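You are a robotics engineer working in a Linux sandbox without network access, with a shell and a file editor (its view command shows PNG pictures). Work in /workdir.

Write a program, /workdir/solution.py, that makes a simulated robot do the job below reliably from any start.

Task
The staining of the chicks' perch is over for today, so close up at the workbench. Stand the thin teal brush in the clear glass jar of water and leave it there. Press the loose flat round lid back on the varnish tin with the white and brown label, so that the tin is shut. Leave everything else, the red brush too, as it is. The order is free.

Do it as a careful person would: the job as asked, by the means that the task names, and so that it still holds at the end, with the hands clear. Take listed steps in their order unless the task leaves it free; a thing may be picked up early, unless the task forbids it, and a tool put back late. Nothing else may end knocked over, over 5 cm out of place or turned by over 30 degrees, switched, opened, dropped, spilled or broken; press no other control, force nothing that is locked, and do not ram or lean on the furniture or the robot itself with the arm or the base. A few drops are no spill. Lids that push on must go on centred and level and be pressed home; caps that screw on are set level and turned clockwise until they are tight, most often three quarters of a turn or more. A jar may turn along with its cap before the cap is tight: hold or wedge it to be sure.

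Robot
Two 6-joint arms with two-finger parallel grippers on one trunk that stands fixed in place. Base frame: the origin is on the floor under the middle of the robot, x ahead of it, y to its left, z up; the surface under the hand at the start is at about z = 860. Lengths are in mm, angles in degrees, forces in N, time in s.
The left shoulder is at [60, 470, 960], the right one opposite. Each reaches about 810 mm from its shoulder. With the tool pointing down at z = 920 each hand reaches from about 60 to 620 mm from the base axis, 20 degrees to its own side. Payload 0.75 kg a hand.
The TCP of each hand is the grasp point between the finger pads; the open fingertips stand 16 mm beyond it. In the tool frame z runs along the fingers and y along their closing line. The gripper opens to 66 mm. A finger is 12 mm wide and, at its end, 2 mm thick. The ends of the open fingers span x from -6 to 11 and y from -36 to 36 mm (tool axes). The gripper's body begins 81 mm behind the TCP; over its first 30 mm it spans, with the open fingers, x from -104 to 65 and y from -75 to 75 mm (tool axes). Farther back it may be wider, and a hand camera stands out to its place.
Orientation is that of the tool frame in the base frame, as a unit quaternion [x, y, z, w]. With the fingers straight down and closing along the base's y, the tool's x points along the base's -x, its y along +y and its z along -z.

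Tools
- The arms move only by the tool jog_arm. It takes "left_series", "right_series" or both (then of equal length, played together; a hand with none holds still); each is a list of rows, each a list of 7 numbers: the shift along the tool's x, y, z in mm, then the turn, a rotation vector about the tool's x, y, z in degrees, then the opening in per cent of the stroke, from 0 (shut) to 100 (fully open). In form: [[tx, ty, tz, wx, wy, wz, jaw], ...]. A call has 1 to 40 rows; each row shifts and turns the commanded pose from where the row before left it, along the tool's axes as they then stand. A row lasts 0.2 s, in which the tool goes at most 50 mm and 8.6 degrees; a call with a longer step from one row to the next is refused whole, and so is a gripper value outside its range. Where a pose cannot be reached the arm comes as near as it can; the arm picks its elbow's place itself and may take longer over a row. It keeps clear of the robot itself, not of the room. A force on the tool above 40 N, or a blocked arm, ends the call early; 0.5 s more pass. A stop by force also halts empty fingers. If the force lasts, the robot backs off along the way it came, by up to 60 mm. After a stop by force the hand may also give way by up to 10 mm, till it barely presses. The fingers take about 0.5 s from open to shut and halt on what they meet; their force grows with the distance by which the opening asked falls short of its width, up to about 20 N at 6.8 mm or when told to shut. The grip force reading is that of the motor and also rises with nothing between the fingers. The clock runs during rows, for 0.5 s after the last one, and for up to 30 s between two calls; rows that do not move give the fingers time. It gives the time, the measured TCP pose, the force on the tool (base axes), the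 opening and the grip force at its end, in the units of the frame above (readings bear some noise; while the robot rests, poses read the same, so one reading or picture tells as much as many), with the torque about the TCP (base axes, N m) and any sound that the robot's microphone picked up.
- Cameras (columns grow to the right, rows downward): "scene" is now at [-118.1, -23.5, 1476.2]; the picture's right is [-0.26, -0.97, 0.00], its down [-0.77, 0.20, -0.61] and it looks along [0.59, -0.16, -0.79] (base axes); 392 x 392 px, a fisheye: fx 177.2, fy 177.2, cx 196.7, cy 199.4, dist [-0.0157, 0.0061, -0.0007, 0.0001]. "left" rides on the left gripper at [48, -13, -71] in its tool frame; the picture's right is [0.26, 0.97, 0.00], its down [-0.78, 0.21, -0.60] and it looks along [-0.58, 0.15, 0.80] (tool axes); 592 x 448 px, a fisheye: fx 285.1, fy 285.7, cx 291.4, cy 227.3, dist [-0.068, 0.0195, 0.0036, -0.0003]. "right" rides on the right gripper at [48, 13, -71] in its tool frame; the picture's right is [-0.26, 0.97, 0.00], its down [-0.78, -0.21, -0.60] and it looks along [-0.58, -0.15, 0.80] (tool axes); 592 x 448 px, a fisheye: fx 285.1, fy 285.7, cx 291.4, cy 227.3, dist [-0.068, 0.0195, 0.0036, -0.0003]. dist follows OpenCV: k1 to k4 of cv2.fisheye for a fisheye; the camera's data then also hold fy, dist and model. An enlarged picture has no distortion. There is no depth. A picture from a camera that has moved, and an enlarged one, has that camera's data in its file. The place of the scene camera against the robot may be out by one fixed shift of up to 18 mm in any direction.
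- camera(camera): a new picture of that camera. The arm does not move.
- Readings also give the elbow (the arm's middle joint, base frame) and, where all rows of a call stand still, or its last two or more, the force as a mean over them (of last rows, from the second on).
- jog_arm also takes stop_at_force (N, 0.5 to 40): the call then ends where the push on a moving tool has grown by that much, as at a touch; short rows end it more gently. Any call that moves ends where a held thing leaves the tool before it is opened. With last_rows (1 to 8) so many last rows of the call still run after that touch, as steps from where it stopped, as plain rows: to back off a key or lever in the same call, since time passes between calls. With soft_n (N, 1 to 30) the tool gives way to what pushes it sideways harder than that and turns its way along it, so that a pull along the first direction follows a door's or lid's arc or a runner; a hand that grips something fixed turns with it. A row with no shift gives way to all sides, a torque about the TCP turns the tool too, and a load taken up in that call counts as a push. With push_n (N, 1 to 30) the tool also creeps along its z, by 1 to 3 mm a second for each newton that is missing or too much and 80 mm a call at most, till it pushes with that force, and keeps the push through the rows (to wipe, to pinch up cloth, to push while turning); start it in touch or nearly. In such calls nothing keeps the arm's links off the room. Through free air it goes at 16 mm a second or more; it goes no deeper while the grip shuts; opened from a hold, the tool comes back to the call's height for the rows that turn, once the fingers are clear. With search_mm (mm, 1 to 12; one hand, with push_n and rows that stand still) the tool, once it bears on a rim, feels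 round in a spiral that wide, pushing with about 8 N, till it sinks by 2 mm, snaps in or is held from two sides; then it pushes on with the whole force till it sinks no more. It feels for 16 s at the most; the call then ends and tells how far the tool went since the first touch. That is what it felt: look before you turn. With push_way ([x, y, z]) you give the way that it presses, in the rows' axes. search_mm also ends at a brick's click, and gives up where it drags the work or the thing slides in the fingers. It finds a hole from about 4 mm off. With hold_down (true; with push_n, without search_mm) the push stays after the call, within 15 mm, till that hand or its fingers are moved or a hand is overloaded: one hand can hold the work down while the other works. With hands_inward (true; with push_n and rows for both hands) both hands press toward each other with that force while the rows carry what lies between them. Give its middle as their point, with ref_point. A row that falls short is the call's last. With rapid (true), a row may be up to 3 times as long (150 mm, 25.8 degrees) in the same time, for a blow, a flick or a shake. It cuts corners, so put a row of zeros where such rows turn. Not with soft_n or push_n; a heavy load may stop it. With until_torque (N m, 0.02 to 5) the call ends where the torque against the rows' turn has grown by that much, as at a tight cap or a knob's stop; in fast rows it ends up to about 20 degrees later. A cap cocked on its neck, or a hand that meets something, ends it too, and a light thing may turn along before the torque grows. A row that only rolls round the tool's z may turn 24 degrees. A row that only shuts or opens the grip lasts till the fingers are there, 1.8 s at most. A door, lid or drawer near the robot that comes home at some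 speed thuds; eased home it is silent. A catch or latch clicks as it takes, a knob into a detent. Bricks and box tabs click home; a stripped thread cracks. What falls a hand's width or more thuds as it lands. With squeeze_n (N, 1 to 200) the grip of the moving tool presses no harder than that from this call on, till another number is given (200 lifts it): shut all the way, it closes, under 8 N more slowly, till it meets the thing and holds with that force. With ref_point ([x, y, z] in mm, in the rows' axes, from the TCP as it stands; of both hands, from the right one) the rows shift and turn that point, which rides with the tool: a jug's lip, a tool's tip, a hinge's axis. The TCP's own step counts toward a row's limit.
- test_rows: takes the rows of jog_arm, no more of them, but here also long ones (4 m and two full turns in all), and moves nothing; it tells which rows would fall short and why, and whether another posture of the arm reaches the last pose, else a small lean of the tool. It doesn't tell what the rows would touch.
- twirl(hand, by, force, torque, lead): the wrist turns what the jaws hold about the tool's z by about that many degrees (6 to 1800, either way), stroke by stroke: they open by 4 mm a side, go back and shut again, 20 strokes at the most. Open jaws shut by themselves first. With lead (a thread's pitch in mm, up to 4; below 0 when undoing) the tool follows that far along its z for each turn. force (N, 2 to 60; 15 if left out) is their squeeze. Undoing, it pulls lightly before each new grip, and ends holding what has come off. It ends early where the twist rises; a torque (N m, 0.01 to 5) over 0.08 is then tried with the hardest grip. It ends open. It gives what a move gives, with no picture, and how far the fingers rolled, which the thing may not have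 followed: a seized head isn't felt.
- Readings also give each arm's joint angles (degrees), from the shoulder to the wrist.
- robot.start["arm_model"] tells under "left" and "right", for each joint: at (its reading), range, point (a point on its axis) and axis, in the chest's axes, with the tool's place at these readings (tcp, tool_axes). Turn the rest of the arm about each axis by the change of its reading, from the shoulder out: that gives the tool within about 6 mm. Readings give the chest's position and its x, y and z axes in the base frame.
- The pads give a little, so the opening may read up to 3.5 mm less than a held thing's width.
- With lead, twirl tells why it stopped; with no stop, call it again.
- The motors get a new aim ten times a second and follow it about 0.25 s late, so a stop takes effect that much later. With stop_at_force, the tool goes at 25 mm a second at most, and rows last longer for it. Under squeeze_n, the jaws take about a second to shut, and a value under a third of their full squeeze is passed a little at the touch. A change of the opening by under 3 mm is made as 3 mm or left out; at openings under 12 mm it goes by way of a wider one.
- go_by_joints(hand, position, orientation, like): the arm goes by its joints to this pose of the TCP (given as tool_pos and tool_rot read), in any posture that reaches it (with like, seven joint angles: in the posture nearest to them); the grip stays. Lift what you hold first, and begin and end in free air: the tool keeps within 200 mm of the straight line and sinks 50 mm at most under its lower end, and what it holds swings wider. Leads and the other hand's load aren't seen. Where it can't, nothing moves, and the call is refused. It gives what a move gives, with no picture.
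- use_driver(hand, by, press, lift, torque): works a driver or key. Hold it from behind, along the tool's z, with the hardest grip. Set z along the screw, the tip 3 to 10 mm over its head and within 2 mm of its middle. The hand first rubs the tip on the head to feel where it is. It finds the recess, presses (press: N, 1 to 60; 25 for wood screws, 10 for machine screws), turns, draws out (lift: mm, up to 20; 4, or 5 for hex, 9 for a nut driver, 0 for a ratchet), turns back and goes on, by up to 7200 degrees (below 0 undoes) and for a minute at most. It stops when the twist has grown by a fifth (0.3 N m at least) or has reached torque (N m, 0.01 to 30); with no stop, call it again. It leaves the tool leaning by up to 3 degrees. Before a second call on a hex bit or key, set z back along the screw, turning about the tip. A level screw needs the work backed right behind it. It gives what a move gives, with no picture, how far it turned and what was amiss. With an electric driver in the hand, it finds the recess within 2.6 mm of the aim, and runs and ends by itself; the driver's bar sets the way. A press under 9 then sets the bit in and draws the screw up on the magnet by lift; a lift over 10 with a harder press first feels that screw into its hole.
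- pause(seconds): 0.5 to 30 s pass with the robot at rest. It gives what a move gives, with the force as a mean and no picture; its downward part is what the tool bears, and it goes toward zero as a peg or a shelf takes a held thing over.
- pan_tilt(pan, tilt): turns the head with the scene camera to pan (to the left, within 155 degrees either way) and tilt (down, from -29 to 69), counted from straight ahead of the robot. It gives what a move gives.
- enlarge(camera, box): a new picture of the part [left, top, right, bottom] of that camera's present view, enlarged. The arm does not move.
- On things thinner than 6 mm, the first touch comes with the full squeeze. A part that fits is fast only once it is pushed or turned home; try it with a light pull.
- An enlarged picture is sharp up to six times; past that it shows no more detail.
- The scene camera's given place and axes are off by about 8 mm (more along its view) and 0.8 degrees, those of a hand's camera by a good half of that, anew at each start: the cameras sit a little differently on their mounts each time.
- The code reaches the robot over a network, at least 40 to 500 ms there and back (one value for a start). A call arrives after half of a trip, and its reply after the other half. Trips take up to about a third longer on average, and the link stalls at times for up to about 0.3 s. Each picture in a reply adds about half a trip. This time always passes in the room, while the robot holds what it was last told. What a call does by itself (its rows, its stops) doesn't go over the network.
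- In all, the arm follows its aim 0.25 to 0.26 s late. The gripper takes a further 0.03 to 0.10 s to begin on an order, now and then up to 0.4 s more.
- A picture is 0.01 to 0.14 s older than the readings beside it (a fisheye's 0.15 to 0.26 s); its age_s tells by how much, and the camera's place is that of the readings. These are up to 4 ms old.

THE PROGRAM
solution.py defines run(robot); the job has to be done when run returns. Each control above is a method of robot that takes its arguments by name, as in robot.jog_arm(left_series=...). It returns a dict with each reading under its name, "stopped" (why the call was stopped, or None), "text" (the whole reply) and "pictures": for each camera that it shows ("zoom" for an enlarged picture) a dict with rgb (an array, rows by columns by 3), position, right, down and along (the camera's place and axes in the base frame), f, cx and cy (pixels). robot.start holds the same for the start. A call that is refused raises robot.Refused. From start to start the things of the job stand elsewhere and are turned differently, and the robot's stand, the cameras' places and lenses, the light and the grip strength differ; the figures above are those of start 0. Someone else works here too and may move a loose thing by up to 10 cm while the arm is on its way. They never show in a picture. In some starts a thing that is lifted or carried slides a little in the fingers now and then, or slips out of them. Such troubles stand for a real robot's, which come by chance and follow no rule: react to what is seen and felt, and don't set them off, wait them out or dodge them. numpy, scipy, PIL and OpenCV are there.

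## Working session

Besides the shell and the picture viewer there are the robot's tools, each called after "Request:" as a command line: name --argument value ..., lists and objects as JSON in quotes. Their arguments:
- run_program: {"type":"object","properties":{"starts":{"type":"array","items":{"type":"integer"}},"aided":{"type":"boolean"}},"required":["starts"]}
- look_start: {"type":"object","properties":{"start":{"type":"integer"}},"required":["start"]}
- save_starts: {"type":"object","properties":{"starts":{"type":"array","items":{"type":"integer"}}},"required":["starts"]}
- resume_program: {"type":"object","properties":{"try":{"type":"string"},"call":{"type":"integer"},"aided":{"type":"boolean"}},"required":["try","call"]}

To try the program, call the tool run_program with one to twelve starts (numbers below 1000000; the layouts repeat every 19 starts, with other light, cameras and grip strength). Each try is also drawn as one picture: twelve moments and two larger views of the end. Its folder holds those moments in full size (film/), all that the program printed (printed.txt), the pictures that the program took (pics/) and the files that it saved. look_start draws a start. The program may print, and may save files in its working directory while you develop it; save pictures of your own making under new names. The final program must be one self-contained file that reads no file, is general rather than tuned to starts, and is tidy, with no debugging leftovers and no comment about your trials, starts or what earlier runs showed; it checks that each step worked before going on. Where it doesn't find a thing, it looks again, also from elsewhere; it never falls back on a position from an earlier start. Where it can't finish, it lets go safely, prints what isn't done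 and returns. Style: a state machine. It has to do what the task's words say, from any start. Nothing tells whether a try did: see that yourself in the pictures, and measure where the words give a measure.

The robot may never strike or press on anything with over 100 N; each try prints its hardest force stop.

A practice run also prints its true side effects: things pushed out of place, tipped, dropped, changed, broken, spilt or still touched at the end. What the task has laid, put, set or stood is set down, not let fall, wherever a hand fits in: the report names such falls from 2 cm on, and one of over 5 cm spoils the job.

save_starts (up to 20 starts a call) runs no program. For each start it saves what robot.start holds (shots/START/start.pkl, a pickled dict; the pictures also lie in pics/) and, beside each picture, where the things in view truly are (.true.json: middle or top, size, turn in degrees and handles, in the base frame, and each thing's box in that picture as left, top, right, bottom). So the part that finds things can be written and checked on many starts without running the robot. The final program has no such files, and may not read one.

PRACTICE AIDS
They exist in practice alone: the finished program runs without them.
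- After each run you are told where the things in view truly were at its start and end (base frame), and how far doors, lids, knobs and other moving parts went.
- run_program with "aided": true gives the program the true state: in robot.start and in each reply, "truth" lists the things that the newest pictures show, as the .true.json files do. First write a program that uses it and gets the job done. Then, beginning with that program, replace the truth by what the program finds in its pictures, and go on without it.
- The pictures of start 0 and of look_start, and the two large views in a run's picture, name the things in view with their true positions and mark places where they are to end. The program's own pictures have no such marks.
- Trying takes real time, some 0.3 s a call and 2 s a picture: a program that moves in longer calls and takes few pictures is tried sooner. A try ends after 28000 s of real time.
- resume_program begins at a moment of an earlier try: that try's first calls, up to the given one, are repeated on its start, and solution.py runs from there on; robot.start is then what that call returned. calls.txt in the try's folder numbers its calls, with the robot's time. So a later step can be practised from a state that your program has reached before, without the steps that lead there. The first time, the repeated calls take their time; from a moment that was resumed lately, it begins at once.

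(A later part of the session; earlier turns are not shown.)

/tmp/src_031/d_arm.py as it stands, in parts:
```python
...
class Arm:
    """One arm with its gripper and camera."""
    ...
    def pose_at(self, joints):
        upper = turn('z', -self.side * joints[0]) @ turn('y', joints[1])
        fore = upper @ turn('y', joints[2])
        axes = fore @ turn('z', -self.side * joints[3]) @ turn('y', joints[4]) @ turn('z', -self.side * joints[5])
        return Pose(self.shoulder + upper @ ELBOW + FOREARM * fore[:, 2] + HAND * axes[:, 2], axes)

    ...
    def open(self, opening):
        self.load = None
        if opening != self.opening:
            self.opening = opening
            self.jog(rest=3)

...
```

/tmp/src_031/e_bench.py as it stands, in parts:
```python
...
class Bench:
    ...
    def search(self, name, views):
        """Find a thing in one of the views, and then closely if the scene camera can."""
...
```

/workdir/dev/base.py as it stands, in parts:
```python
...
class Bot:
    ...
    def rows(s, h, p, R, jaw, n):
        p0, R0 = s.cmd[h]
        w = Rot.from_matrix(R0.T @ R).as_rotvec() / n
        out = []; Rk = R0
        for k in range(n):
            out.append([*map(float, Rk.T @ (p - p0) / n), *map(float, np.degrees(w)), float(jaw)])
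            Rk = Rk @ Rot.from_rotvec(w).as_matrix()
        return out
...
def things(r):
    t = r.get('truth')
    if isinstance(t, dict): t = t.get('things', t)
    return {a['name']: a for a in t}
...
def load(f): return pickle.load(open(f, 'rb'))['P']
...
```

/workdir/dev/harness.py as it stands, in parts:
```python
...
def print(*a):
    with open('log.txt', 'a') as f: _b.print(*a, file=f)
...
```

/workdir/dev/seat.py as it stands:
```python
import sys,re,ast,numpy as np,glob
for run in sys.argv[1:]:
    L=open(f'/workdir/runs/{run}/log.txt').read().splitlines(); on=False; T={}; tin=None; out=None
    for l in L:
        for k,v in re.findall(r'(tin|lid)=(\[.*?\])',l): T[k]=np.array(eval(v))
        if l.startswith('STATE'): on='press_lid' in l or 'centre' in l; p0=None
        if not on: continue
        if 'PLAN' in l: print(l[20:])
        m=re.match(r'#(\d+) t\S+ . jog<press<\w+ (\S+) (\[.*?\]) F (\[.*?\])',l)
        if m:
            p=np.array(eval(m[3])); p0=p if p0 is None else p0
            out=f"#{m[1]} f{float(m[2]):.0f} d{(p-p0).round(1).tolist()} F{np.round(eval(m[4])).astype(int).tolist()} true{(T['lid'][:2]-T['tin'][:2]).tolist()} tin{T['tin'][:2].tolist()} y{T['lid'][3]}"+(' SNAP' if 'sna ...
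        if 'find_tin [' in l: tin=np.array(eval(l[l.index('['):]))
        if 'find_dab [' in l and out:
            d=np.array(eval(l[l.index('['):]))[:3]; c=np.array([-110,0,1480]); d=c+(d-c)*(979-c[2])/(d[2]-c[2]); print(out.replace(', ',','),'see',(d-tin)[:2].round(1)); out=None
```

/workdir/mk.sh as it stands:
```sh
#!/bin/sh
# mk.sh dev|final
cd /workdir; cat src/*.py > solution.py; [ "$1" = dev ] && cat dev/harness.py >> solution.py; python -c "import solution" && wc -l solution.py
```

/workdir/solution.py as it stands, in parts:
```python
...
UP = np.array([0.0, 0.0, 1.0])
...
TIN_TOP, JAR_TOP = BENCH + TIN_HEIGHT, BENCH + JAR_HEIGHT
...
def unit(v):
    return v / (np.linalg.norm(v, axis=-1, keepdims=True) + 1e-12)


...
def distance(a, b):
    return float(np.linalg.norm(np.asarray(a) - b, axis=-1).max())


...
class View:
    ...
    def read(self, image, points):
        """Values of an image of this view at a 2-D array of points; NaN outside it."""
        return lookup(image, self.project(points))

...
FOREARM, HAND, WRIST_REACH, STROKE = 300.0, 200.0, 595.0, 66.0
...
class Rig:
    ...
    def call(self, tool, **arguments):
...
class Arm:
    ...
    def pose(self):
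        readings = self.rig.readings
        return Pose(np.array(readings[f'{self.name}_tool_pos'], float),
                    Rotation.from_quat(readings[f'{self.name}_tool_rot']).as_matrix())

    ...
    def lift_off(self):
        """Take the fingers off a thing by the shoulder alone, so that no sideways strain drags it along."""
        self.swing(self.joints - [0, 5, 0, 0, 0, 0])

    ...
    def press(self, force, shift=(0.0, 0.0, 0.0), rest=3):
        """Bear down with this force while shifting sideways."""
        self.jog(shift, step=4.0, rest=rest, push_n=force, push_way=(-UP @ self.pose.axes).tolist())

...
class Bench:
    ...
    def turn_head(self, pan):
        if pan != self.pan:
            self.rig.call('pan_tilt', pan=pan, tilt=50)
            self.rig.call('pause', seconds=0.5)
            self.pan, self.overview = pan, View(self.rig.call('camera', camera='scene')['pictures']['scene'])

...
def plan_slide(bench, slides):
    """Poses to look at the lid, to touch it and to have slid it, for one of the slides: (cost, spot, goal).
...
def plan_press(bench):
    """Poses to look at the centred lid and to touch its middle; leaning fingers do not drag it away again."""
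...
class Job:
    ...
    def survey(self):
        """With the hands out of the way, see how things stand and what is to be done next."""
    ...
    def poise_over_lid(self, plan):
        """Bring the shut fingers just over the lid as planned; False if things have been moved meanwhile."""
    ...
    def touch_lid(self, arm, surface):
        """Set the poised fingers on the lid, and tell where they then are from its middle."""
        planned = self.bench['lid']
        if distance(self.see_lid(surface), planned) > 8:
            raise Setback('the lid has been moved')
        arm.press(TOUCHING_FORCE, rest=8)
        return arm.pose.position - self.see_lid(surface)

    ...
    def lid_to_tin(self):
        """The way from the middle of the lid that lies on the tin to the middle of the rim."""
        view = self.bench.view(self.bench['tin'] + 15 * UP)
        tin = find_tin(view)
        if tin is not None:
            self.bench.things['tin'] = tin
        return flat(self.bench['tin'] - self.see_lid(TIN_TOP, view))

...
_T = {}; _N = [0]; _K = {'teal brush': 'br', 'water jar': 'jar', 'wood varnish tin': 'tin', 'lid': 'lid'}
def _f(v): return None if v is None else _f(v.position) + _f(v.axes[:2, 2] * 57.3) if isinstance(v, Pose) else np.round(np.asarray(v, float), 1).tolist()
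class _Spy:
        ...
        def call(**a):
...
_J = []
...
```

```bash
cd /workdir && ls runs/031_start14 | grep -v pkl; python - <<'E'
import pickle,glob
for r in ['031_start14','031_start8','031_start10','031_start11','031_start13','031_start15']:
    for f in sorted(glob.glob(f'runs/{r}/p*scene.pkl'))[::-1]:
        t=pickle.load(open(f,'rb'))['truth']
        th=t.get('things',t) if isinstance(t,dict) else t
        l=[x for x in th if x['name'] in('lid','wood varnish tin')]
        if len(l)==2:
            print(r,f[-16:]); 
            for x in l: print('   ',{k:v for k,v in x.items() if k!='box'})
            break
E
python dev/seat.py 031_start14 031_start8; cat runs/031_start14/printed.txt | tail
```

```text
calls.txt
film
film.png
log.txt
pics
printed.txt
solution.py
031_start14 4/p234_scene.pkl
    {'name': 'wood varnish tin', 'centre': [427.0, -183.0, 918.0], 'size': [106.0, 106.0, 117.0], 'yaw': -139.0, 'tilt': 0, 'foot_top_z': [860.0, 977.0]}
    {'name': 'lid', 'centre': [428.0, -182.0, 979.0], 'size': [105.0, 105.0, 4.0], 'yaw': -67.0, 'tilt': 0, 'foot_top_z': [977.0, 980.0]}
031_start8 8/p204_scene.pkl
    {'name': 'wood varnish tin', 'centre': [443.0, -14.0, 918.0], 'size': [106.0, 106.0, 117.0], 'yaw': -177.0, 'tilt': 0, 'foot_top_z': [860.0, 977.0]}
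    {'name': 'lid', 'centre': [442.0, -13.0, 979.0], 'size': [105.0, 105.0, 4.0], 'yaw': -49.0, 'tilt': 0, 'foot_top_z': [977.0, 980.0]}
031_start10 0/p230_scene.pkl
    {'name': 'wood varnish tin', 'centre': [468.0, -249.0, 918.0], 'size': [106.0, 106.0, 117.0], 'yaw': -170.0, 'tilt': 0, 'foot_top_z': [860.0, 977.0]}
    {'name': 'lid', 'centre': [468.0, -249.0, 979.0], 'size': [105.0, 105.0, 4.0], 'yaw': -71.0, 'tilt': 0, 'foot_top_z': [978.0, 981.0]}
031_start11 1/p177_scene.pkl
    {'name': 'wood varnish tin', 'centre': [485.0, -208.0, 918.0], 'size': [106.0, 106.0, 117.0], 'yaw': -148.0, 'tilt': 0, 'foot_top_z': [860.0, 977.0]}
    {'name': 'lid', 'centre': [485.0, -208.0, 979.0], 'size': [105.0, 105.0, 4.0], 'yaw': -68.0, 'tilt': 0, 'foot_top_z': [978.0, 981.0]}
031_start13 3/p227_scene.pkl
    {'name': 'wood varnish tin', 'centre': [418.0, -229.0, 918.0], 'size': [106.0, 106.0, 117.0], 'yaw': 55.0, 'tilt': 0, 'foot_top_z': [860.0, 977.0]}
    {'name': 'lid', 'centre': [418.0, -229.0, 979.0], 'size': [105.0, 105.0, 4.0], 'yaw': -69.0, 'tilt': 0, 'foot_top_z': [978.0, 981.0]}
031_start15 5/p176_scene.pkl
    {'name': 'wood varnish tin', 'centre': [460.0, -138.0, 918.0], 'size': [106.0, 106.0, 117.0], 'yaw': 176.0, 'tilt': 0, 'foot_top_z': [860.0, 977.0]}
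    {'name': 'lid', 'centre': [460.0, -138.0, 979.0], 'size': [105.0, 105.0, 4.0], 'yaw': -59.0, 'tilt': 0, 'foot_top_z': [978.0, 981.0]}
 right cost/room [100.2, 1000.0] z [-3.0, 0.0, -57.2] q [46.2, 24.0, 55.1, -2.5, 102.6, 123.6] off [15.5, 1.1, 0.0]
#108 f3 d[0.0,0.0,0.0] F[7,6,4] true[-27,-12] tin[424,-183] y-70 see [-27.2 -11.6]
#111 f3 d[6.7,4.1,-0.2] F[-4,-2,11] true[-24,-9] tin[424,-183] y-70 see [-23.5  -9.5]
#113 f3 d[15.5,8.8,-0.7] F[-6,-2,16] true[-15,-5] tin[424,-183] y-69 see [-15.3  -4.7]
#115 f3 d[23.2,12.6,-0.7] F[-7,-4,18] true[-7,-1] tin[424,-183] y-69 see [-7.8 -0.9]
#117 f3 d[27.4,13.2,-0.5] F[-7,-1,17] true[-7,-1] tin[427,-183] y-67 see [-7.2 -0.9]
 right cost/room [108.2, 1000.0] z [-3.0, 0.0, -57.2] q [42.6, 10.8, 75.1, -2.2, 89.1, 45.4] off [21.6, -13.7, 0.0]
#139 f3 d[0.0,0.0,0.0] F[12,11,10] true[-7,-1] tin[427,-183] y-67 see [-7.  -0.9]
#142 f3 d[3.4,0.0,0.2] F[0,-1,6] true[-7,-1] tin[427,-183] y-67 see [-6.7 -0.9]
#144 f3 d[6.4,0.9,0.1] F[-8,-4,14] true[-4,1] tin[427,-183] y-67 see [-3.6  0.4]
#146 f8 d[7.3,1.2,0.0] F[-11,-6,14] true[-3,1] tin[427,-183] y-67 see [-2.9  0.8]
#148 f8 d[9.1,1.7,0.1] F[-12,-4,17] true[-1,1] tin[427,-183] y-67 see [-1.3  1.4]
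#150 f8 d[9.6,1.8,-0.1] F[-13,-4,16] true[0,2] tin[427,-183] y-67 see [-0.9  1.6]
#152 f8 d[10.1,1.8,-0.1] F[-13,-3,14] true[0,2] tin[427,-183] y-67 see [-0.5  1.6]
#154 f8 d[10.5,1.7,0.0] F[-10,-2,16] true[0,2] tin[427,-183] y-67 see [0.1 1.4]
 right cost/room [390.4, 304.4] z [-15.8, 0.0, -55.1] q [36.8, -3.9, 98.5, 1.5, 65.5, -4.3] off [19.2, -14.1, 0.0]
 right cost/room [171.3, 1000.0] z [-3.0, 7.0, -56.8] q [58.1, 15.6, 74.1, -9.6, 62.2, 121.6] off [-3.4, -21.9, -0.0]
#98 f3 d[0.0,0.0,0.0] F[9,11,14] true[-21,-17] tin[443,-14] y-50 see [-21.2 -17. ]
#101 f3 d[7.1,6.3,-0.3] F[10,12,20] true[-16,-13] tin[443,-14] y-49 see [-16.  -12.6]
#103 f3 d[12.2,10.5,0.0] F[9,13,21] true[-12,-9] tin[443,-14] y-49 see [-11.8  -9.2]
#105 f3 d[14.2,12.0,0.0] F[12,15,19] true[-10,-7] tin[443,-14] y-49 see [-9.7 -7.3]
 right cost/room [150.5, 1000.0] z [-3.0, 7.0, -56.8] q [50.8, 9.8, 86.6, 5.3, 52.2, 32.2] off [-4.4, -13.8, 0.0]
#125 f3 d[0.0,0.0,0.0] F[8,9,4] true[-10,-7] tin[443,-14] y-49 see [-9.6 -7.4]
#128 f3 d[5.2,5.2,0.1] F[11,11,17] true[-9,-7] tin[443,-14] y-49 see [-9.3 -7.2]
#130 f3 d[11.1,10.3,0.3] F[11,12,21] true[-5,-3] tin[443,-14] y-49 see [-4.6 -2.8]
#132 f3 d[13.5,12.0,0.2] F[12,12,20] true[-2,-1] tin[443,-14] y-49 see [-2.6 -0.8]
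#134 f8 d[15.1,13.3,0.2] F[9,11,22] true[-1,1] tin[443,-14] y-49 see [-1.1  0.5]
 left cost/room [535.1, 27.1] z [-23.3, 0.0, -52.3] q [51.2, 4.9, 106.8, -1.4, 19.3, 1.7] off [-0.1, -5.9, 0.0]
```

```bash
cd /workdir && grep -n 'STATE\|snap' runs/031_start14/log.txt | cut -c1-150; grep -A3 'STATE survey' runs/031_start14/log.txt | cut -c1-100; sed -n 170,182p runs/031_start14/calls.txt | cut -c1-120
cat > dev/x4.py <<'E'

def run(robot):
    J = Job(_Spy(robot)); _J.append(J); o = []
    for a in J.arms: a.opening = 0. if a.width < 5 else STROKE
    J.survey(); B = J.bench; J.lid_to_tin()
    goal = B['lid'] + [0, -8, 0]
    arm, _ = plan = plan_slide(B, [(0, np.array([0, 20., 0]), goal), (0, np.array([15, 15., 0]), goal)])
    J.poise_over_lid(plan); f = J.touch_lid(arm, TIN_TOP); z0 = arm.pose.position
    def rep(tag):
        w = J.lid_to_tin()
        o.append(f"{tag}:{(np.array(_T['lid'][:2]) - _T['tin'][:2]).tolist()}{_T['lid'][5]} tin{_T['tin'][:2]} see{_f(-w[:2])} F{J.rig.readings[arm.name + '_ft_force'][2]:.0f} d{_f(arm.pose.position - z0)}{' SNAP' if J.snapped else ''}".replace(', ', ',')); J.rig.heard = ''
    rep('touch')
    for k in range(5):
        arm.press(3, np.array([0, -3., 0])); rep('drag')
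        if abs(_T['lid'][1] - _T['tin'][1]) > 5: break
    arm.lift_off(); rep('lift')
    _b.print(*o, sep='\n')
E
./mk.sh dev; cat dev/x4.py >> solution.py
```

```text
1:STATE survey
27:STATE slide_lid_out
73:STATE pinch_lid
95:STATE lay_lid
138:STATE centre_lid
190:STATE centre_lid
252:#156 t222.2 r swing<lift_off<centre_lid  [423.9, -213.2, 1016.4] F [12.9, 10.5, 1.7] w 0.0 [37, 12, 83, -3, 78, 39] [-3, 78, 40] lid=[428, -182, 9
256:STATE press_lid
281:STATE survey
304:STATE take_brush
326:STATE stand_brush
341:STATE stand_brush
363:STATE survey
STATE survey
#1 t1.9 l swing<travel<park  [304.2, 468.9, 1155.5] F [12.1, -1.2, 11.1] w 66.1 [0, -18, 90, 0, 109,
#2 t3.5 l jog<park<survey  [303.9, 469.6, 1154.9] F [11.6, -1.7, 10.6] w 66.1
#3 pic left enlarge<look<park
--
STATE survey
#176 t250.7 r swing<travel<park  [424.8, -183.7, 1024.5] F [-11.7, -9.8, -6.7] w 0.0 [39, 9, 87, -3,
#177 t252.6 r swing<travel<park  [306.5, -469.3, 1154.6] F [13.1, 1.7, 8.5] w 0.0 [0, -18, 90, 0, 10
#178 t254.7 r jog<open<park  [304.7, -469.8, 1154.3] F [11.5, 0.0, 9.1] w 65.5
--
STATE survey
#227 t324.7 l swing<travel<park  [347.1, 305.4, 1082.2] F [0.0, -1.0, -9.8] w 26.3 [6, -14, 111, 44,
#228 t326.8 l swing<travel<park  [304.0, 468.3, 1150.2] F [0.0, -1.7, -9.5] w 26.3 [0, -18, 92, 0, 1
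#229 t328.7 l jog<open<park  [303.6, 469.6, 1151.2] F [1.9, -0.9, -5.4] w 66.1
170 240.2 s jog_arm
171 241.8 s jog_arm
172 243.3 s jog_arm
173 246.0 s jog_arm
174 248.2 s jog_arm
175 249.5 s go_by_joints
176 250.7 s go_by_joints
177 252.6 s go_by_joints
178 254.7 s jog_arm
179 255.2 s enlarge
180 255.9 s enlarge
181 256.6 s enlarge
182 257.3 s enlarge
1371 solution.py
```

Request:
resume_program --try "031_start14" --call 178 --aided true

```text
start 14: the program ran to its end; ended at 306 s after 46 calls; force stops 0; side effects: none; picture: runs/034_start14/film.png
truly, at the start (base frame, mm): teal brush middle [334.0, 332.0, 865.0], turned -173.0 degrees; water jar middle [410.0, 200.0, 915.0], turned -19.0 degrees; wood varnish tin middle [424.0, -183.0, 918.0], turned -140.0 degrees; lid middle [290.0, -90.0, 862.0], turned -90.0 degrees; stain cup middle [560.0, -20.0, 896.0], turned -90.0 degrees; short perch rail middle [535.0, 410.0, 879.0], turned -89.0 degrees; red brush middle [650.0, 180.0, 865.0], turned -86.0 degrees
truly, at the end (base frame, mm): teal brush middle [334.0, 332.0, 865.0], turned -173.0 degrees; water jar middle [410.0, 200.0, 915.0], turned -19.0 degrees; wood varnish tin middle [427.0, -185.0, 918.0], turned -139.0 degrees; lid middle [427.0, -184.0, 979.0], turned -67.0 degrees; stain cup middle [560.0, -20.0, 896.0], turned -90.0 degrees; open stain tin middle [550.0, -390.0, 918.0], turned -90.0 degrees; stirring stick middle [655.0, -205.0, 862.0], turned 0.0 degrees; right bench drawer middle [416.0, -140.0, 730.0], slid to 0.0 (shut 0.0, open 330.0); short perch rail middle [535.0, 410.0, 879.0], turned -89.0 degrees; microfibre rag middle [822.0, -312.0, 863.0], its own corners [[688.0, -193.0, 863.0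], [701.0, -437.0, 863.0], [947.0, -426.0, 863.0], [935.0, -183.0, 863.0]], 100% lying open; red brush middle [650.0, 180.0, 865.0], turned -86.0 degrees
truly, parts that move: right bench drawer slides from 0 (shut) to 330 (open) mm: 0 at the start, 0 to 0 on the way, 0 at the end
touch:[1,1]977 tin[427,-183] see[0.7,1.0] F1 d[0.0,0.0,0.0]
drag:[1,1]977 tin[427,-183] see[0.7,1.0] F9 d[-0.1,-0.1,-0.1]
drag:[1,1]977 tin[427,-183] see[0.6,1.0] F7 d[-0.3,-0.3,-0.1]
drag:[1,1]977 tin[427,-183] see[0.6,1.0] F10 d[-0.6,-0.9,-0.2]
drag:[1,1]977 tin[427,-184] see[0.5,1.1] F10 d[-1.2,-2.6,-0.1]
drag:[0,1]977 tin[427,-185] see[0.5,1.1] F8 d[-1.3,-5.8,0.1]
lift:[0,1]977 tin[427,-185] see[0.7,1.0] F5 d[-2.7,-8.5,19.6]
```

```bash
cd /workdir && python - <<'E'
s=open('dev/x4.py').read()
a=s.index("    for k in range(5):"); b=s.index("    arm.lift_off()")
s=s[:a]+"""    for d in ([0,8,0],[0,8,0],[0,8,0],[0,-10,0],[8,0,0],[8,0,0],[8,0,0],[-16,0,0],[-12,0,0],[-8,0,0],[-8,0,0]):
        arm.press(4, np.array(d, float)); rep('drag')
        if distance(_T['lid'][:2], _T['tin'][:2]) > 5: break
"""+s[b:]
open('dev/x4.py','w').write(s)
E
./mk.sh dev; cat dev/x4.py >> solution.py
```

```text
1371 solution.py
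```

Request:
resume_program --try "031_start14" --call 178 --aided true

```text
start 14: the program ran to its end; ended at 305 s after 43 calls; force stops 0; side effects: none; picture: runs/035_start14/film.png
truly, at the start (base frame, mm): teal brush middle [334.0, 332.0, 865.0], turned -173.0 degrees; water jar middle [410.0, 200.0, 915.0], turned -19.0 degrees; wood varnish tin middle [424.0, -183.0, 918.0], turned -140.0 degrees; lid middle [290.0, -90.0, 862.0], turned -90.0 degrees; stain cup middle [560.0, -20.0, 896.0], turned -90.0 degrees; short perch rail middle [535.0, 410.0, 879.0], turned -89.0 degrees; red brush middle [650.0, 180.0, 865.0], turned -86.0 degrees
truly, at the end (base frame, mm): teal brush middle [334.0, 332.0, 865.0], turned -173.0 degrees; water jar middle [410.0, 200.0, 915.0], turned -19.0 degrees; wood varnish tin middle [427.0, -180.0, 918.0], turned -140.0 degrees; lid middle [427.0, -179.0, 979.0], turned -68.0 degrees; stain cup middle [560.0, -20.0, 896.0], turned -90.0 degrees; stirring stick middle [655.0, -205.0, 862.0], turned 0.0 degrees; open stain tin middle [550.0, -390.0, 918.0], turned -90.0 degrees; right bench drawer middle [416.0, -140.0, 730.0], slid to 0.0 (shut 0.0, open 330.0); short perch rail middle [535.0, 410.0, 879.0], turned -89.0 degrees; red brush middle [650.0, 180.0, 865.0], turned -86.0 degrees; microfibre rag middle [822.0, -312.0, 863.0], its own corners [[688.0, -193.0, 863.0], [701.0, -437.0, 863.0], [947.0, -426.0, 863.0], [935.0, -183.0, 863.0]], 100% lying open; wide paint brush middle [715.0, 170.0, 868.0], turned -87.0 degrees
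truly, parts that move: right bench drawer slides from 0 (shut) to 330 (open) mm: 0 at the start, 0 to 0 on the way, 0 at the end
touch:[1,1]977 tin[427,-183] see[0.5,1.1] F-1 d[0.0,0.0,0.0]
drag:[1,2]977 tin[428,-182] see[0.7,1.1] F23 d[1.8,5.0,0.3]
drag:[1,2]977 tin[428,-182] see[0.4,1.0] F14 d[2.4,10.5,0.4]
drag:[3,5]975 tin[430,-178] see[0.3,1.3] F24 d[5.8,17.7,1.2]
lift:[0,1]977 tin[427,-180] see[0.8,1.0] F-5 d[3.1,15.8,18.1]
```

```bash
cd /workdir && wc -l src/*.py | tail -1
cat > dev/x5.py <<'E'

def run(robot):
    J = Job(_Spy(robot)); _J.append(J); o = []
    for a in J.arms: a.opening = 0. if a.width < 5 else STROKE
    arm = min(J.arms, key=lambda a: a.pose.position[2]); z0 = arm.pose.position
    J.rig.call('camera', camera='scene')
    def rep(tag):
        o.append(f"{tag}:{(np.array(_T['lid'][:2]) - _T['tin'][:2]).tolist()}{_T['lid'][5]} F{J.rig.readings[arm.name + '_ft_force'][2]:.0f}{' SNAP' if J.snapped else ''}".replace(', ', ',')); J.rig.heard = ''
    rep('begin'); arm.lift_off(); rep('lift')
    J.survey(); o.append(_f(-J.lid_to_tin()))
    arm, _ = plan = plan_press(J.bench); J.poise_over_lid(plan); rep('poised')
    for f in (3, 6, 10, 16, 22):
        arm.press(f, rest=8); rep(f)
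    arm.lift_off(); rep('lift'); o.append(_f(-J.lid_to_tin()))
    _b.print(*o, sep=' | ')
E
./mk.sh dev; cat dev/x5.py >> solution.py
```

```text
 1313 total
1371 solution.py
```

Request:
resume_program --try "031_start14" --call 146 --aided true

```text
start 14: the program ran to its end; ended at 265 s after 41 calls; force stops 0; side effects: none; picture: runs/036_start14/film.png
truly, at the start (base frame, mm): teal brush middle [334.0, 332.0, 865.0], turned -173.0 degrees; water jar middle [410.0, 200.0, 915.0], turned -19.0 degrees; wood varnish tin middle [424.0, -183.0, 918.0], turned -140.0 degrees; lid middle [290.0, -90.0, 862.0], turned -90.0 degrees; stain cup middle [560.0, -20.0, 896.0], turned -90.0 degrees; short perch rail middle [535.0, 410.0, 879.0], turned -89.0 degrees; red brush middle [650.0, 180.0, 865.0], turned -86.0 degrees
truly, at the end (base frame, mm): teal brush middle [334.0, 332.0, 865.0], turned -173.0 degrees; water jar middle [410.0, 200.0, 915.0], turned -19.0 degrees; wood varnish tin middle [428.0, -182.0, 918.0], turned -139.0 degrees; lid middle [426.0, -181.0, 979.0], turned -67.0 degrees; stain cup middle [560.0, -20.0, 896.0], turned -90.0 degrees; open stain tin middle [550.0, -390.0, 918.0], turned -90.0 degrees; stirring stick middle [655.0, -205.0, 862.0], turned 0.0 degrees; right bench drawer middle [416.0, -140.0, 730.0], slid to 0.0 (shut 0.0, open 330.0); short perch rail middle [535.0, 410.0, 879.0], turned -89.0 degrees; microfibre rag middle [822.0, -312.0, 863.0], its own corners [[688.0, -193.0, 863.0], [701.0, -437.0, 863.0], [947.0, -426.0, 863.0], [935.0, -183.0, 863.0]], 100% lying open; red brush middle [650.0, 180.0, 865.0], turned -86.0 degrees
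truly, parts that move: right bench drawer slides from 0 (shut) to 330 (open) mm: 0 at the start, 0 to 0 on the way, 0 at the end
begin:[-3,1]977 F14 | lift:[-2,1]977 F1 SNAP | [-2.1, 0.7, 0.0] | poised:[-2,1]977 F-5 | 3:[-2,1]977 F8 | 6:[-2,1]977 F14 | 10:[-2,1]977 F17 | 16:[-2,1]977 F22 | 22:[-2,1]977 F29 | lift:[-2,1]977 F-4 | [-2.4, 0.8, 0.0]
```

Request:
resume_program --try "031_start14" --call 144 --aided true

```text
start 14: the program ran to its end; ended at 260 s after 39 calls; force stops 0; side effects: none; picture: runs/037_start14/film.png
truly, at the start (base frame, mm): teal brush middle [334.0, 332.0, 865.0], turned -173.0 degrees; water jar middle [410.0, 200.0, 915.0], turned -19.0 degrees; wood varnish tin middle [424.0, -183.0, 918.0], turned -140.0 degrees; lid middle [290.0, -90.0, 862.0], turned -90.0 degrees; stain cup middle [560.0, -20.0, 896.0], turned -90.0 degrees; short perch rail middle [535.0, 410.0, 879.0], turned -89.0 degrees; red brush middle [650.0, 180.0, 865.0], turned -86.0 degrees
truly, at the end (base frame, mm): teal brush middle [334.0, 332.0, 865.0], turned -173.0 degrees; water jar middle [410.0, 200.0, 915.0], turned -19.0 degrees; wood varnish tin middle [428.0, -182.0, 918.0], turned -139.0 degrees; lid middle [425.0, -182.0, 979.0], turned -67.0 degrees; stain cup middle [560.0, -20.0, 896.0], turned -90.0 degrees; open stain tin middle [550.0, -390.0, 918.0], turned -90.0 degrees; stirring stick middle [655.0, -205.0, 862.0], turned 0.0 degrees; right bench drawer middle [416.0, -140.0, 730.0], slid to 0.0 (shut 0.0, open 330.0); short perch rail middle [535.0, 410.0, 879.0], turned -89.0 degrees; safety goggles middle [350.0, 430.0, 736.0], turned -90.0 degrees; microfibre rag middle [822.0, -312.0, 863.0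], its own corners [[688.0, -193.0, 863.0], [701.0, -437.0, 863.0], [947.0, -426.0, 863.0], [935.0, -183.0, 863.0]], 100% lying open; red brush middle [650.0, 180.0, 865.0], turned -86.0 degrees
truly, parts that move: right bench drawer slides from 0 (shut) to 330 (open) mm: 0 at the start, 0 to 0 on the way, 0 at the end
begin:[-4,1]977 F14 | lift:[-3,1]977 F2 SNAP | [-2.9, 0.3, 0.0] | poised:[-3,1]977 F5 | 3:[-3,1]977 F9 | 6:[-3,1]977 F15 | 10:[-3,1]977 F16 | 16:[-3,1]977 F24 | 22:[-2,0]977 F30 | lift:[-3,0]977 F-5 | [-3.4, 0.6, 0.0]
```

```bash
cd /workdir && grep -l 'snap' runs/0[01]*/printed.txt runs/0[012]*/log.txt 2>/dev/null | tr '\n' ' '; for f in $(grep -l 'snap' runs/00*/printed.txt runs/01[0-2]*/printed.txt); do echo; echo == $f; grep -B9 -A3 'snap' $f | cut -c1-230; done | head -60
```

```text
runs/010_start0/printed.txt runs/011_start0/printed.txt runs/015_start0/printed.txt runs/017_start0/printed.txt runs/018_start0/printed.txt runs/018_start1/printed.txt runs/018_start2/printed.txt runs/018_start3/printed.txt runs/018_start0/log.txt runs/018_start1/log.txt runs/018_start2/log.txt runs/018_start3/log.txt runs/025_start7/log.txt runs/026_start0/log.txt runs/028_start0/log.txt runs/028_start4/log.txt runs/029_start1/log.txt runs/029_start12/log.txt runs/029_start5/log.txt runs/029_start8/log.txt runs/029_start9/log.txt 
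== runs/010_start0/printed.txt
   top [([406.0, -261.0, 979.0], 0, [977.0, 980.0]), ([408.0, -257.0, 918.0], 0, [860.0, 977.0])] []
right t 90.4 cmd [ 408. -257.  989.] err [ 1.4 -0.3  7. ] rot [ 0.5 -0.5  0. ] F [4.1, 2.9, 13.7] w 39.8 1.1 None
   press [([406.0, -261.0, 979.0], 0, [977.0, 980.0]), ([408.0, -257.0, 918.0], 0, [860.0, 977.0])] []
right t 91.8 cmd [ 408. -257.  983.] err [ 1.7 -0.1 13. ] rot [ 0.7 -0.8 -0.1] F [7.4, 3.6, 22.2] w 40.0 1.6 None
   press [([406.0, -261.0, 979.0], 0, [977.0, 980.0]), ([408.0, -257.0, 918.0], 0, [860.0, 977.0])] []
right t 93.2 cmd [ 408. -257.  977.] err [ 1.7 -0.1 19.1] rot [ 1.1 -1.6 -0.1] F [5.9, 3.3, 28.0] w 40.2 1.3 None
   press [([406.0, -261.0, 979.0], 0, [977.0, 980.0]), ([408.0, -257.0, 918.0], 0, [860.0, 977.0])] []
right t 94.5 cmd [ 408. -257.  971.] err [ 1.9  0.  25.2] rot [ 1.6 -2.3 -0.1] F [6.1, 4.1, 36.8] w 40.2 1.9 None
   press [([406.0, -261.0, 979.0], 0, [977.0, 980.0]), ([408.0, -257.0, 918.0], 0, [860.0, 977.0])] []
   end [([406.0, -261.0, 979.0], 0, [977.0, 980.0]), ([408.0, -257.0, 918.0], 0, [860.0, 977.0])] ['heard: snap']
right t 101.5 cmd [ 358. -254.  988.] err [-3.9 -0.5  0.2] rot [0.1 0.3 0. ] F [-16.3, -9.2, -5.9] w 39.8 0.4 None
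   push [([406.0, -261.0, 979.0], 0, [977.0, 981.0]), ([408.0, -257.0, 919.0], 0, [860.0, 977.0])] []
   top [([406.0, -261.0, 979.0], 0, [977.0, 980.0]), ([408.0, -257.0, 918.0], 0, [860.0, 977.0])] []

== runs/011_start0/printed.txt
drag [-6. -4. 61.] 0 [977.0, 980.0] [ 406.6 -261.4  996.1] 13.4 []
press [-5. -4. 61.] 0 [977.0, 980.0] [ 406.7 -261.3  996.3] 32.5 []
drag [-6. -5. 61.] 0 [977.0, 980.0] [ 406.1 -261.7  996.3] -1.6 []
press [-5. -4. 61.] 0 [977.0, 980.0] [ 407.5 -260.8  996.1] 34.2 []
drag [-5. -4. 61.] 0 [977.0, 980.0] [ 407.5 -260.9  996.3] -1.3 []
press [-4. -3. 61.] 0 [977.0, 980.0] [ 409.1 -260.   995.8] 33.1 []
drag [-4. -3. 61.] 0 [977.0, 980.0] [ 408.6 -260.4  996.4] -1.5 []
press [-4. -3. 61.] 0 [977.0, 980.0] [ 410.  -259.3  995.8] 34.4 []
drag [-4. -3. 61.] 0 [977.0, 980.0] [ 409.8 -259.5  996.2] -1.6 []
press [ 0.  0. 61.] 0 [977.0, 981.0] [ 413.2 -256.9  996.8] 33.6 ['heard: snap']
drag [ 0.  0. 61.] 0 [978.0, 981.0] [ 411.9 -257.7  997.1] -0.6 []
press [ 0.  0. 61.] 0 [977.0, 981.0] [ 412.2 -257.5  997. ] 34.1 []
done [ 0.  0. 61.] 0 [978.0, 981.0] [ 411.1 -258.2  996.9] -2.0 []
```

```bash
cd /workdir
cat > dev/x6.py <<'E'

def run(robot):
    J = Job(_Spy(robot)); _J.append(J); o = []; B = J.bench
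    for a in J.arms: a.opening = 0. if a.width < 5 else STROKE
    arm = min(J.arms, key=lambda a: a.pose.position[2]); z0 = arm.pose.position
    B.turn_head(0); B.height_error = DZ; B.things['tin'] = np.array(_T['tin'][:3], float); B.things['lid'] = B['tin'] + 61 * UP
    J.lid_to_tin(); way = J.lid_to_tin()
    for k in range(14):
        arm.press(8, 1.5 * unit(way)); way = J.lid_to_tin()
        o.append(f"{_f(-way[:2])}{_T['lid'][5]} F{J.rig.readings[arm.name + '_ft_force'][2]:.0f} d{_f((arm.pose.position - z0)[:2])}{' SNAP' if J.snapped else ''}".replace(', ', ','))
        if J.snapped: break
    _b.print(*o, sep=' | ')
E
python -c "
import pickle
print('DZ =',float(pickle.load(open('runs/031_start14/p155_scene.pkl','rb'))['dz']))" > /tmp/dz.py; cat /tmp/dz.py
./mk.sh dev; cat /tmp/dz.py dev/x6.py >> solution.py
```

```text
DZ = 1.079296858781504
1371 solution.py
```

Request:
resume_program --try "031_start14" --call 154 --aided true

```text
start 14: the program ran to its end; ended at 263 s after 33 calls; force stops 0; side effects: varnish/cap is still touched; picture: runs/038_start14/film.png
truly, at the start (base frame, mm): teal brush middle [334.0, 332.0, 865.0], turned -173.0 degrees; water jar middle [410.0, 200.0, 915.0], turned -19.0 degrees; wood varnish tin middle [424.0, -183.0, 918.0], turned -140.0 degrees; lid middle [290.0, -90.0, 862.0], turned -90.0 degrees; stain cup middle [560.0, -20.0, 896.0], turned -90.0 degrees; short perch rail middle [535.0, 410.0, 879.0], turned -89.0 degrees; red brush middle [650.0, 180.0, 865.0], turned -86.0 degrees
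truly, at the end (base frame, mm): teal brush middle [334.0, 332.0, 865.0], turned -173.0 degrees; water jar middle [410.0, 200.0, 915.0], turned -19.0 degrees; wood varnish tin middle [427.0, -183.0, 918.0], turned -139.0 degrees; lid middle [428.0, -185.0, 979.0], turned -67.0 degrees; open stain tin middle [550.0, -390.0, 918.0], turned -90.0 degrees; stain cup middle [560.0, -20.0, 896.0], turned -90.0 degrees; stirring stick middle [655.0, -205.0, 862.0], turned 0.0 degrees; right bench drawer middle [416.0, -140.0, 730.0], slid to 0.0 (shut 0.0, open 330.0); short perch rail middle [535.0, 410.0, 879.0], turned -89.0 degrees; microfibre rag middle [822.0, -312.0, 863.0], its own corners [[688.0, -193.0, 863.0], [701.0, -437.0, 863.0], [947.0, -426.0, 863.0], [935.0, -183.0, 863.0]], 100% lying open
truly, parts that move: right bench drawer slides from 0 (shut) to 330 (open) mm: 0 at the start, 0 to 0 on the way, 0 at the end
[0.8,1.1]977 F10 d[1.0,-0.5] | [1.0,1.0]977 F12 d[1.2,-0.8] | [1.0,0.7]977 F15 d[1.1,-0.9] | [1.1,0.4]977 F14 d[1.1,-1.3] | [0.9,-0.3]977 F12 d[0.9,-2.3] | [0.3,-1.4]977 F11 d[0.3,-3.3] | [0.1,-1.7]977 F18 d[0.2,-3.7] | [0.1,-1.9]977 F17 d[0.0,-4.0] | [-0.0,-2.0]977 F16 d[-0.1,-4.0] | [-0.0,-2.0]977 F17 d[0.0,-4.0] | [-0.0,-1.9]977 F14 d[0.0,-3.9] | [-0.0,-1.8]977 F18 d[0.0,-3.7] | [0.0,-1.7]977 F16 d[0.1,-3.5] | [0.1,-1.4]977 F18 d[0.1,-3.1]
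```

```bash
cd /workdir && for r in 025_start7 026_start0 028_start0 028_start4 029_start1 029_start12 029_start5 029_start9 031_start10 031_start11 031_start13 031_start15 031_start16 031_start17 031_start18; do echo $r; python dev/seat.py $r 2>/dev/null | grep -B1 SNAP; done; grep -B6 -A6 snap runs/018_start1/log.txt | grep -v 'pic\|find_' | cut -c1-170; cat runs/020*/printed.txt | cut -c1-900 | head -20
```

```text
025_start7
026_start0
028_start0
#108 f3 d[31.6,8.3,-0.7] F[-12,-2,15] true[-5,1] tin[408,-257] y-80 see [-5.3  0.6]
#110 f3 d[36.4,7.7,0.1] F[-14,-6,11] true[0,0] tin[408,-257] y-80 SNAP see [ 0.3 -0.2]
028_start4
#112 f3 d[25.5,11.7,-0.3] F[-10,-4,14] true[-3,1] tin[431,-200] y-72 see [-3.3  1.6]
#114 f8 d[27.9,10.9,-0.2] F[-6,-1,23] true[0,1] tin[431,-200] y-72 SNAP see [-1.3  1. ]
029_start1
#126 f3 d[29.0,-21.3,0.2] F[2,-7,18] true[-1,0] tin[409,37] y-132 see [-2.1 -0.1]
#128 f8 d[30.6,-21.3,0.6] F[8,-12,26] true[0,0] tin[409,37] y-133 SNAP see [0.5 0.2]
029_start12
#127 f3 d[16.0,4.9,-0.1] F[12,11,23] true[-3,2] tin[510,-186] y-69 see [-3.   1.7]
#129 f8 d[18.2,4.3,0.0] F[9,8,25] true[-1,1] tin[510,-186] y-69 SNAP see [-1.2  1.4]
029_start5
#103 f3 d[31.3,10.0,-0.5] F[1,3,18] true[-2,1] tin[492,-177] y-67 see [-2.8  0.9]
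#105 f8 d[33.0,9.5,-0.5] F[5,5,24] true[-1,0] tin[492,-177] y-67 SNAP see [-0.5  0.2]
029_start9
#104 f3 d[27.0,10.0,-0.5] F[-6,-1,15] true[-3,1] tin[465,-148] y-69 see [-3.5  1.3]
#106 f8 d[29.8,8.8,0.0] F[-7,-1,20] true[0,0] tin[465,-148] y-69 SNAP see [-1.   0.6]
031_start10
#155 f3 d[26.4,5.8,0.0] F[-14,-4,10] true[-2,1] tin[468,-249] y-71 see [-2.6  1.4]
#157 f8 d[29.2,4.3,0.1] F[-8,-2,20] true[0,0] tin[468,-249] y-71 SNAP see [0. 0.]
031_start11
#104 f3 d[31.2,11.5,-0.5] F[-10,-1,17] true[-5,1] tin[485,-208] y-68 see [-5.9  1. ]
#106 f3 d[36.1,10.9,0.3] F[-3,2,20] true[0,0] tin[485,-208] y-68 SNAP see [-0.5  0.3]
031_start13
#101 f3 d[24.2,8.3,-0.9] F[-15,-6,9] true[-4,0] tin[418,-229] y-69 see [-5.1  0.5]
#103 f3 d[28.4,7.8,-0.3] F[-12,-6,12] true[0,0] tin[418,-229] y-69 SNAP see [-0.2  0. ]
031_start15
#102 f3 d[23.4,11.6,-0.3] F[-6,-2,16] true[-6,-1] tin[460,-138] y-59 see [-6.6 -0.7]
#104 f3 d[28.2,12.9,-0.3] F[5,6,25] true[-1,0] tin[460,-138] y-59 SNAP see [-2.3  0.6]
031_start16
#107 f3 d[32.3,11.2,0.1] F[-7,0,14] true[-1,1] tin[496,-229] y-72 see [-1.9  0.8]
#109 f8 d[34.3,11.2,-0.4] F[4,6,25] true[1,1] tin[496,-229] y-72 SNAP see [-0.1  0.9]
031_start17
#144 f3 d[21.4,4.8,-0.2] F[-4,0,13] true[-2,0] tin[517,-257] y-74 see [-2.   0.2]
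#146 f8 d[23.5,4.4,0.0] F[4,3,24] true[0,0] tin[517,-257] y-74 SNAP see [ 0.6 -0.4]
031_start18
#101 f3 d[30.6,16.3,-0.2] F[-11,-7,13] true[-3,1] tin[424,-101] y-59 see [-3.1  1.3]
#103 f8 d[33.5,15.2,0.4] F[2,8,28] true[0,0] tin[425,-101] y-59 SNAP see [0.3 0. ]
#127 t121.0 r jog<press<press_lid 18.0 [420.7, 4.4, 995.3] F [9.3, 22.7, 30.0] w 0.0 lid=[410, 36, 979, -50, 0, 977]
#129 t123.5 r jog<reach<press_lid  [424.0, -4.0, 996.8] F [-18.5, -18.5, -4.9] w 0.0 tin=[410, 36, 918, 165, 0] lid=[410, 36, 979, -50, 0, 978] heard: snap
#130 t125.6 r jog<reach<press_lid  [428.5, 0.4, 1014.6] F [2.3, 3.4, 0.3] w 0.0
#131 t127.2 r jog<reach<press_lid  [423.0, 5.7, 1022.3] F [11.0, 13.4, 1.8] w 0.0
STATE survey
#132 t129.2 r travel<park<survey  [305.4, -469.0, 1155.7] F [11.0, 1.0, 7.4] w 0.0 [0, -18, 90, 0, 109, 0] [0, 109, 0]
#133 t131.8 r jog<open<park  [305.2, -469.3, 1155.4] F [-0.1, -0.4, -1.3] w 65.6
[420.4, 5.4, 995.3] [9.3, 21.9, 28.7]
#2 t118.6 r jog<press<run 18 [420.5, 5.1, 995.3] F [11.0, 21.1, 28.7] w 0.0 tin=[410, 37, 918, 165, 0] lid=[410, 37, 979, -50, 0, 977]
#3 t120.2 r jog<press<run 18 [420.5, 4.9, 995.2] F [9.4, 14.5, 27.2] w 0.0
#4 t121.2 r jog<press<run 28 [420.2, 3.5, 996.6] F [-13.5, -16.9, -7.5] w 0.0 lid=[409, 34, 979, -50, 0, 977] heard: snap stopped in row 3 (right hand): the force on the tool passed its limit at 40 N (the readings are from after the stop); the commanded pose is now the measured one
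Traceback (most recent call last):
  File "solution.py", line 1266, in run
    for f in (28, 14, 8, 4, 2): arm.press(f, rest=8)
                                ~~~~~~~~~^^^^^^^^^^^
  File "solution.py", line 626, in press
    self.jog(shift, step=4.0, rest=rest, push_n=force, push_way=(-UP @ self.pose.axes).tolist())
    ~~~~~~~~^^^^^^^^^^^^^^^^^^^^^^^^^^^^^^^^^^^^^^^^^^^^^^^^^^^^^^^^^^^^^^^^^^^^^^^^^^^^^^^^^^^^
  File "solution.py", line 613, in jog
    self.rig.call('jog_arm', **{f'{self.name}_series': series}, **options)
    ~~~~~~~~~~~~~^^^^^^^^^^^^^^^^^^^^^^^^^^^^^^^^^^^^^^^^^^^^^^^^^^^^^^^^^
  File "solution.py", line 501, in call
    raise Setback(f'{tool} was stopped: {reply["stopped"]}')
```

```bash
cd /workdir && cat > dev/fing.py <<'E'
import sys,re,numpy as np,pickle,glob,os
from scipy.spatial.transform import Rotation as R
for run in sys.argv[1:]:
    f=f'/workdir/runs/{run}/log.txt'
    L=open(f).read().splitlines(); on=False; T={}; hand=False; rows=[]
    for l in L:
        for k,v in re.findall(r'(tin|lid)=(\[.*?\])',l): T[k]=np.array(eval(v))
        if l.startswith('STATE'): on='press_lid' in l or 'centre' in l
        if not on: continue
        if ' pic ' in l:
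            hand='scene' not in l; n=int(l.split()[0][1:])
            if hand: side=l.split()[2]; ax=R.from_quat(pickle.load(open(f'/workdir/runs/{run}/p{n:03d}_{side}.pkl','rb'))['last'][side+'_tool_rot']).as_matrix()
        if hand and 'find_dab [' in l: D=np.array(eval(l[l.index('['):]))[:2]-T['lid'][:2]
        m=re.match(r'#(\d+) t\S+ . (jog<press|swing<lift)\S+ (\S*) (\[.*?\]) F (\[.*?\])',l)
        if m:
            p=np.array(eval(m[4]))+ax@[3.5,0,16]; fi=p[:2]-D-T['lid'][:2]; off=T['lid'][:2]-T['tin'][:2]
            if np.linalg.norm(off)<5.5 or 'snap' in l: rows.append(f"f{m[3][:-2]} o{np.linalg.norm(off):.0f} r{np.linalg.norm(fi):.0f} F{eval(m[5])[2]:.0f}"+(' SNAP' if 'snap' in l else '') if m[3] else 'LIFT'+(' SNAP' if 'snap' in l else ''))
            if 'snap' in l: break
    print(run,*rows,sep=' | ')
E
python dev/fing.py 018_start0 018_start1 018_start2 018_start3 025_start7 026_start0 028_start0 028_start4 029_start1 029_start12 029_start5 029_start8 029_start9 031_start10 031_start11 031_start13 031_start15 031_start16 031_start17 031_start18 031_start8 031_start14 2>&1 | cut -c1-260
```

```text
Traceback (most recent call last):
  File "/workdir/dev/fing.py", line 12, in <module>
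    if hand: side=l.split()[2]; ax=R.from_quat(pickle.load(open(f'/workdir/runs/{run}/p{n:03d}_{side}.pkl','rb'))['last'][side+'_tool_rot']).as_matrix()
                                               ~~~~~~~~~~~~~~~~~~~~~~~~~~~~~~~~~~~~~~~~~~~~~~~~~~~~~~~~~~~~~~~~~~~~~~~~~~^^^^^^^^^^^^^^^^^^
KeyError: 'right_tool_rot'
```

```bash
cd /workdir && python - <<'E'
import pickle,glob
d=pickle.load(open(sorted(glob.glob('runs/031_start14/p13*right.pkl'))[-1],'rb')); print(d['last'].keys(), d['P'].keys())
s=open('dev/fing.py').read()
a=s.index("            if hand: side"); b=s.index("        if hand and")
s=s[:a]+"""        if 'PLAN' in l:
            q=np.array(eval(re.search(r' q (\\[.*?\\])',l)[1])); A=S.Arm(None,'left' if ' left ' in l else 'right'); a0=A.pose_at(q).axes
            z=S.unit(np.array(eval(re.search(r' z (\\[.*?\\])',l)[1]))); ax=R.align_vectors([z],[a0[:,2]])[0].as_matrix()@a0
"""+s[b:]
s=s.replace("for run in","sys.path.insert(0,'/workdir'); import solution as S\nfor run in",1)
open('dev/fing.py','w').write(s)
E
python dev/fing.py 026_start0 028_start0 028_start4 029_start1 029_start12 029_start5 029_start8 029_start9 031_start10 031_start11 031_start13 031_start15 031_start16 031_start17 031_start18 031_start8 031_start14 025_start7 018_start0 018_start1 018_start2 018_start3 2>&1 | cut -c1-260
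```

```text
dict_keys(['stopped', 'text', '1.21 times; it has an f, cx and cy of its own']) dict_keys(['position', 'right', 'down', 'along', 'f', 'cx', 'cy', 'age_s', 'rgb'])
026_start0
028_start0 | f3 o5 r24 F15 | f3 o0 r23 F11 SNAP
028_start4 | f3 o3 r19 F14 | f8 o1 r20 F23 SNAP
029_start1 | f3 o3 r22 F21 | f3 o1 r21 F18 | f8 o0 r22 F26 SNAP
029_start12 | f3 o4 r21 F23 | f8 o1 r21 F25 SNAP
029_start5 | f3 o2 r23 F18 | f8 o1 r22 F24 SNAP
029_start8 | f3 o5 r32 F20 | f3 o3 r31 F21 | f8 o2 r31 F23 | f8 o1 r31 F23 | f12 o2 r32 F16 | f3 o2 r32 F16 | f8 o2 r32 F1 | f17 o2 r32 F24 | f3 o1 r31 F15 | f8 o1 r32 F4 | f8 o1 r32 F11 | f12 o1 r32 F13 | f3 o0 r32 F8 | f8 o0 r32 F8 | f17 o0 r32 F26 | f3 o0 r
029_start9 | f3 o5 r23 F23 | f3 o3 r23 F15 | f8 o0 r23 F20 SNAP
031_start10 | f3 o5 r23 F14 | f3 o2 r23 F10 | f8 o0 r23 F20 SNAP
031_start11 | f3 o5 r24 F17 | f3 o0 r23 F20 SNAP
031_start13 | f3 o4 r22 F9 | f3 o0 r23 F12 SNAP
031_start15 | f3 o1 r20 F25 SNAP
031_start16 | f3 o4 r21 F19 | f3 o1 r22 F14 | f8 o1 r22 F25 SNAP
031_start17 | f3 o2 r23 F13 | f8 o0 r23 F24 SNAP
031_start18 | f3 o5 r25 F18 | f3 o3 r24 F13 | f8 o0 r24 F28 SNAP
031_start8 | f3 o2 r26 F20 | f8 o1 r26 F22 | LIFT SNAP
031_start14 | f3 o4 r30 F14 | f8 o3 r30 F14 | f8 o1 r29 F17 | f8 o2 r30 F16 | f8 o2 r30 F14 | f8 o2 r30 F16 | LIFT SNAP
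025_start7 | f3 o4 r51 F11 | f8 o3 r50 F17 | f8 o0 r50 F17 SNAP
018_start0 | f3 o3 r18 F13 | f10 o0 r18 F22 SNAP
018_start1 | f3 o5 r26 F17 | f3 o3 r26 F19 | f10 o2 r26 F26 | f12.1743759870727 o2 r26 F9 | f12.3052145929539 o2 r26 F24 | f12.87321698649 o2 r27 F28 | f13.6452572353154 o2 r27 F23 | f14.8805429950396 o1 r27 F26 | f15.7675879478761 o1 r27 F26 | f17.23004171908
018_start2 | f3 o5 r22 F15 | f3 o2 r22 F13 | f10 o0 r23 F21 SNAP
018_start3 | f3 o3 r19 F14 | f8.1016502991174 o0 r19 F22 SNAP
```

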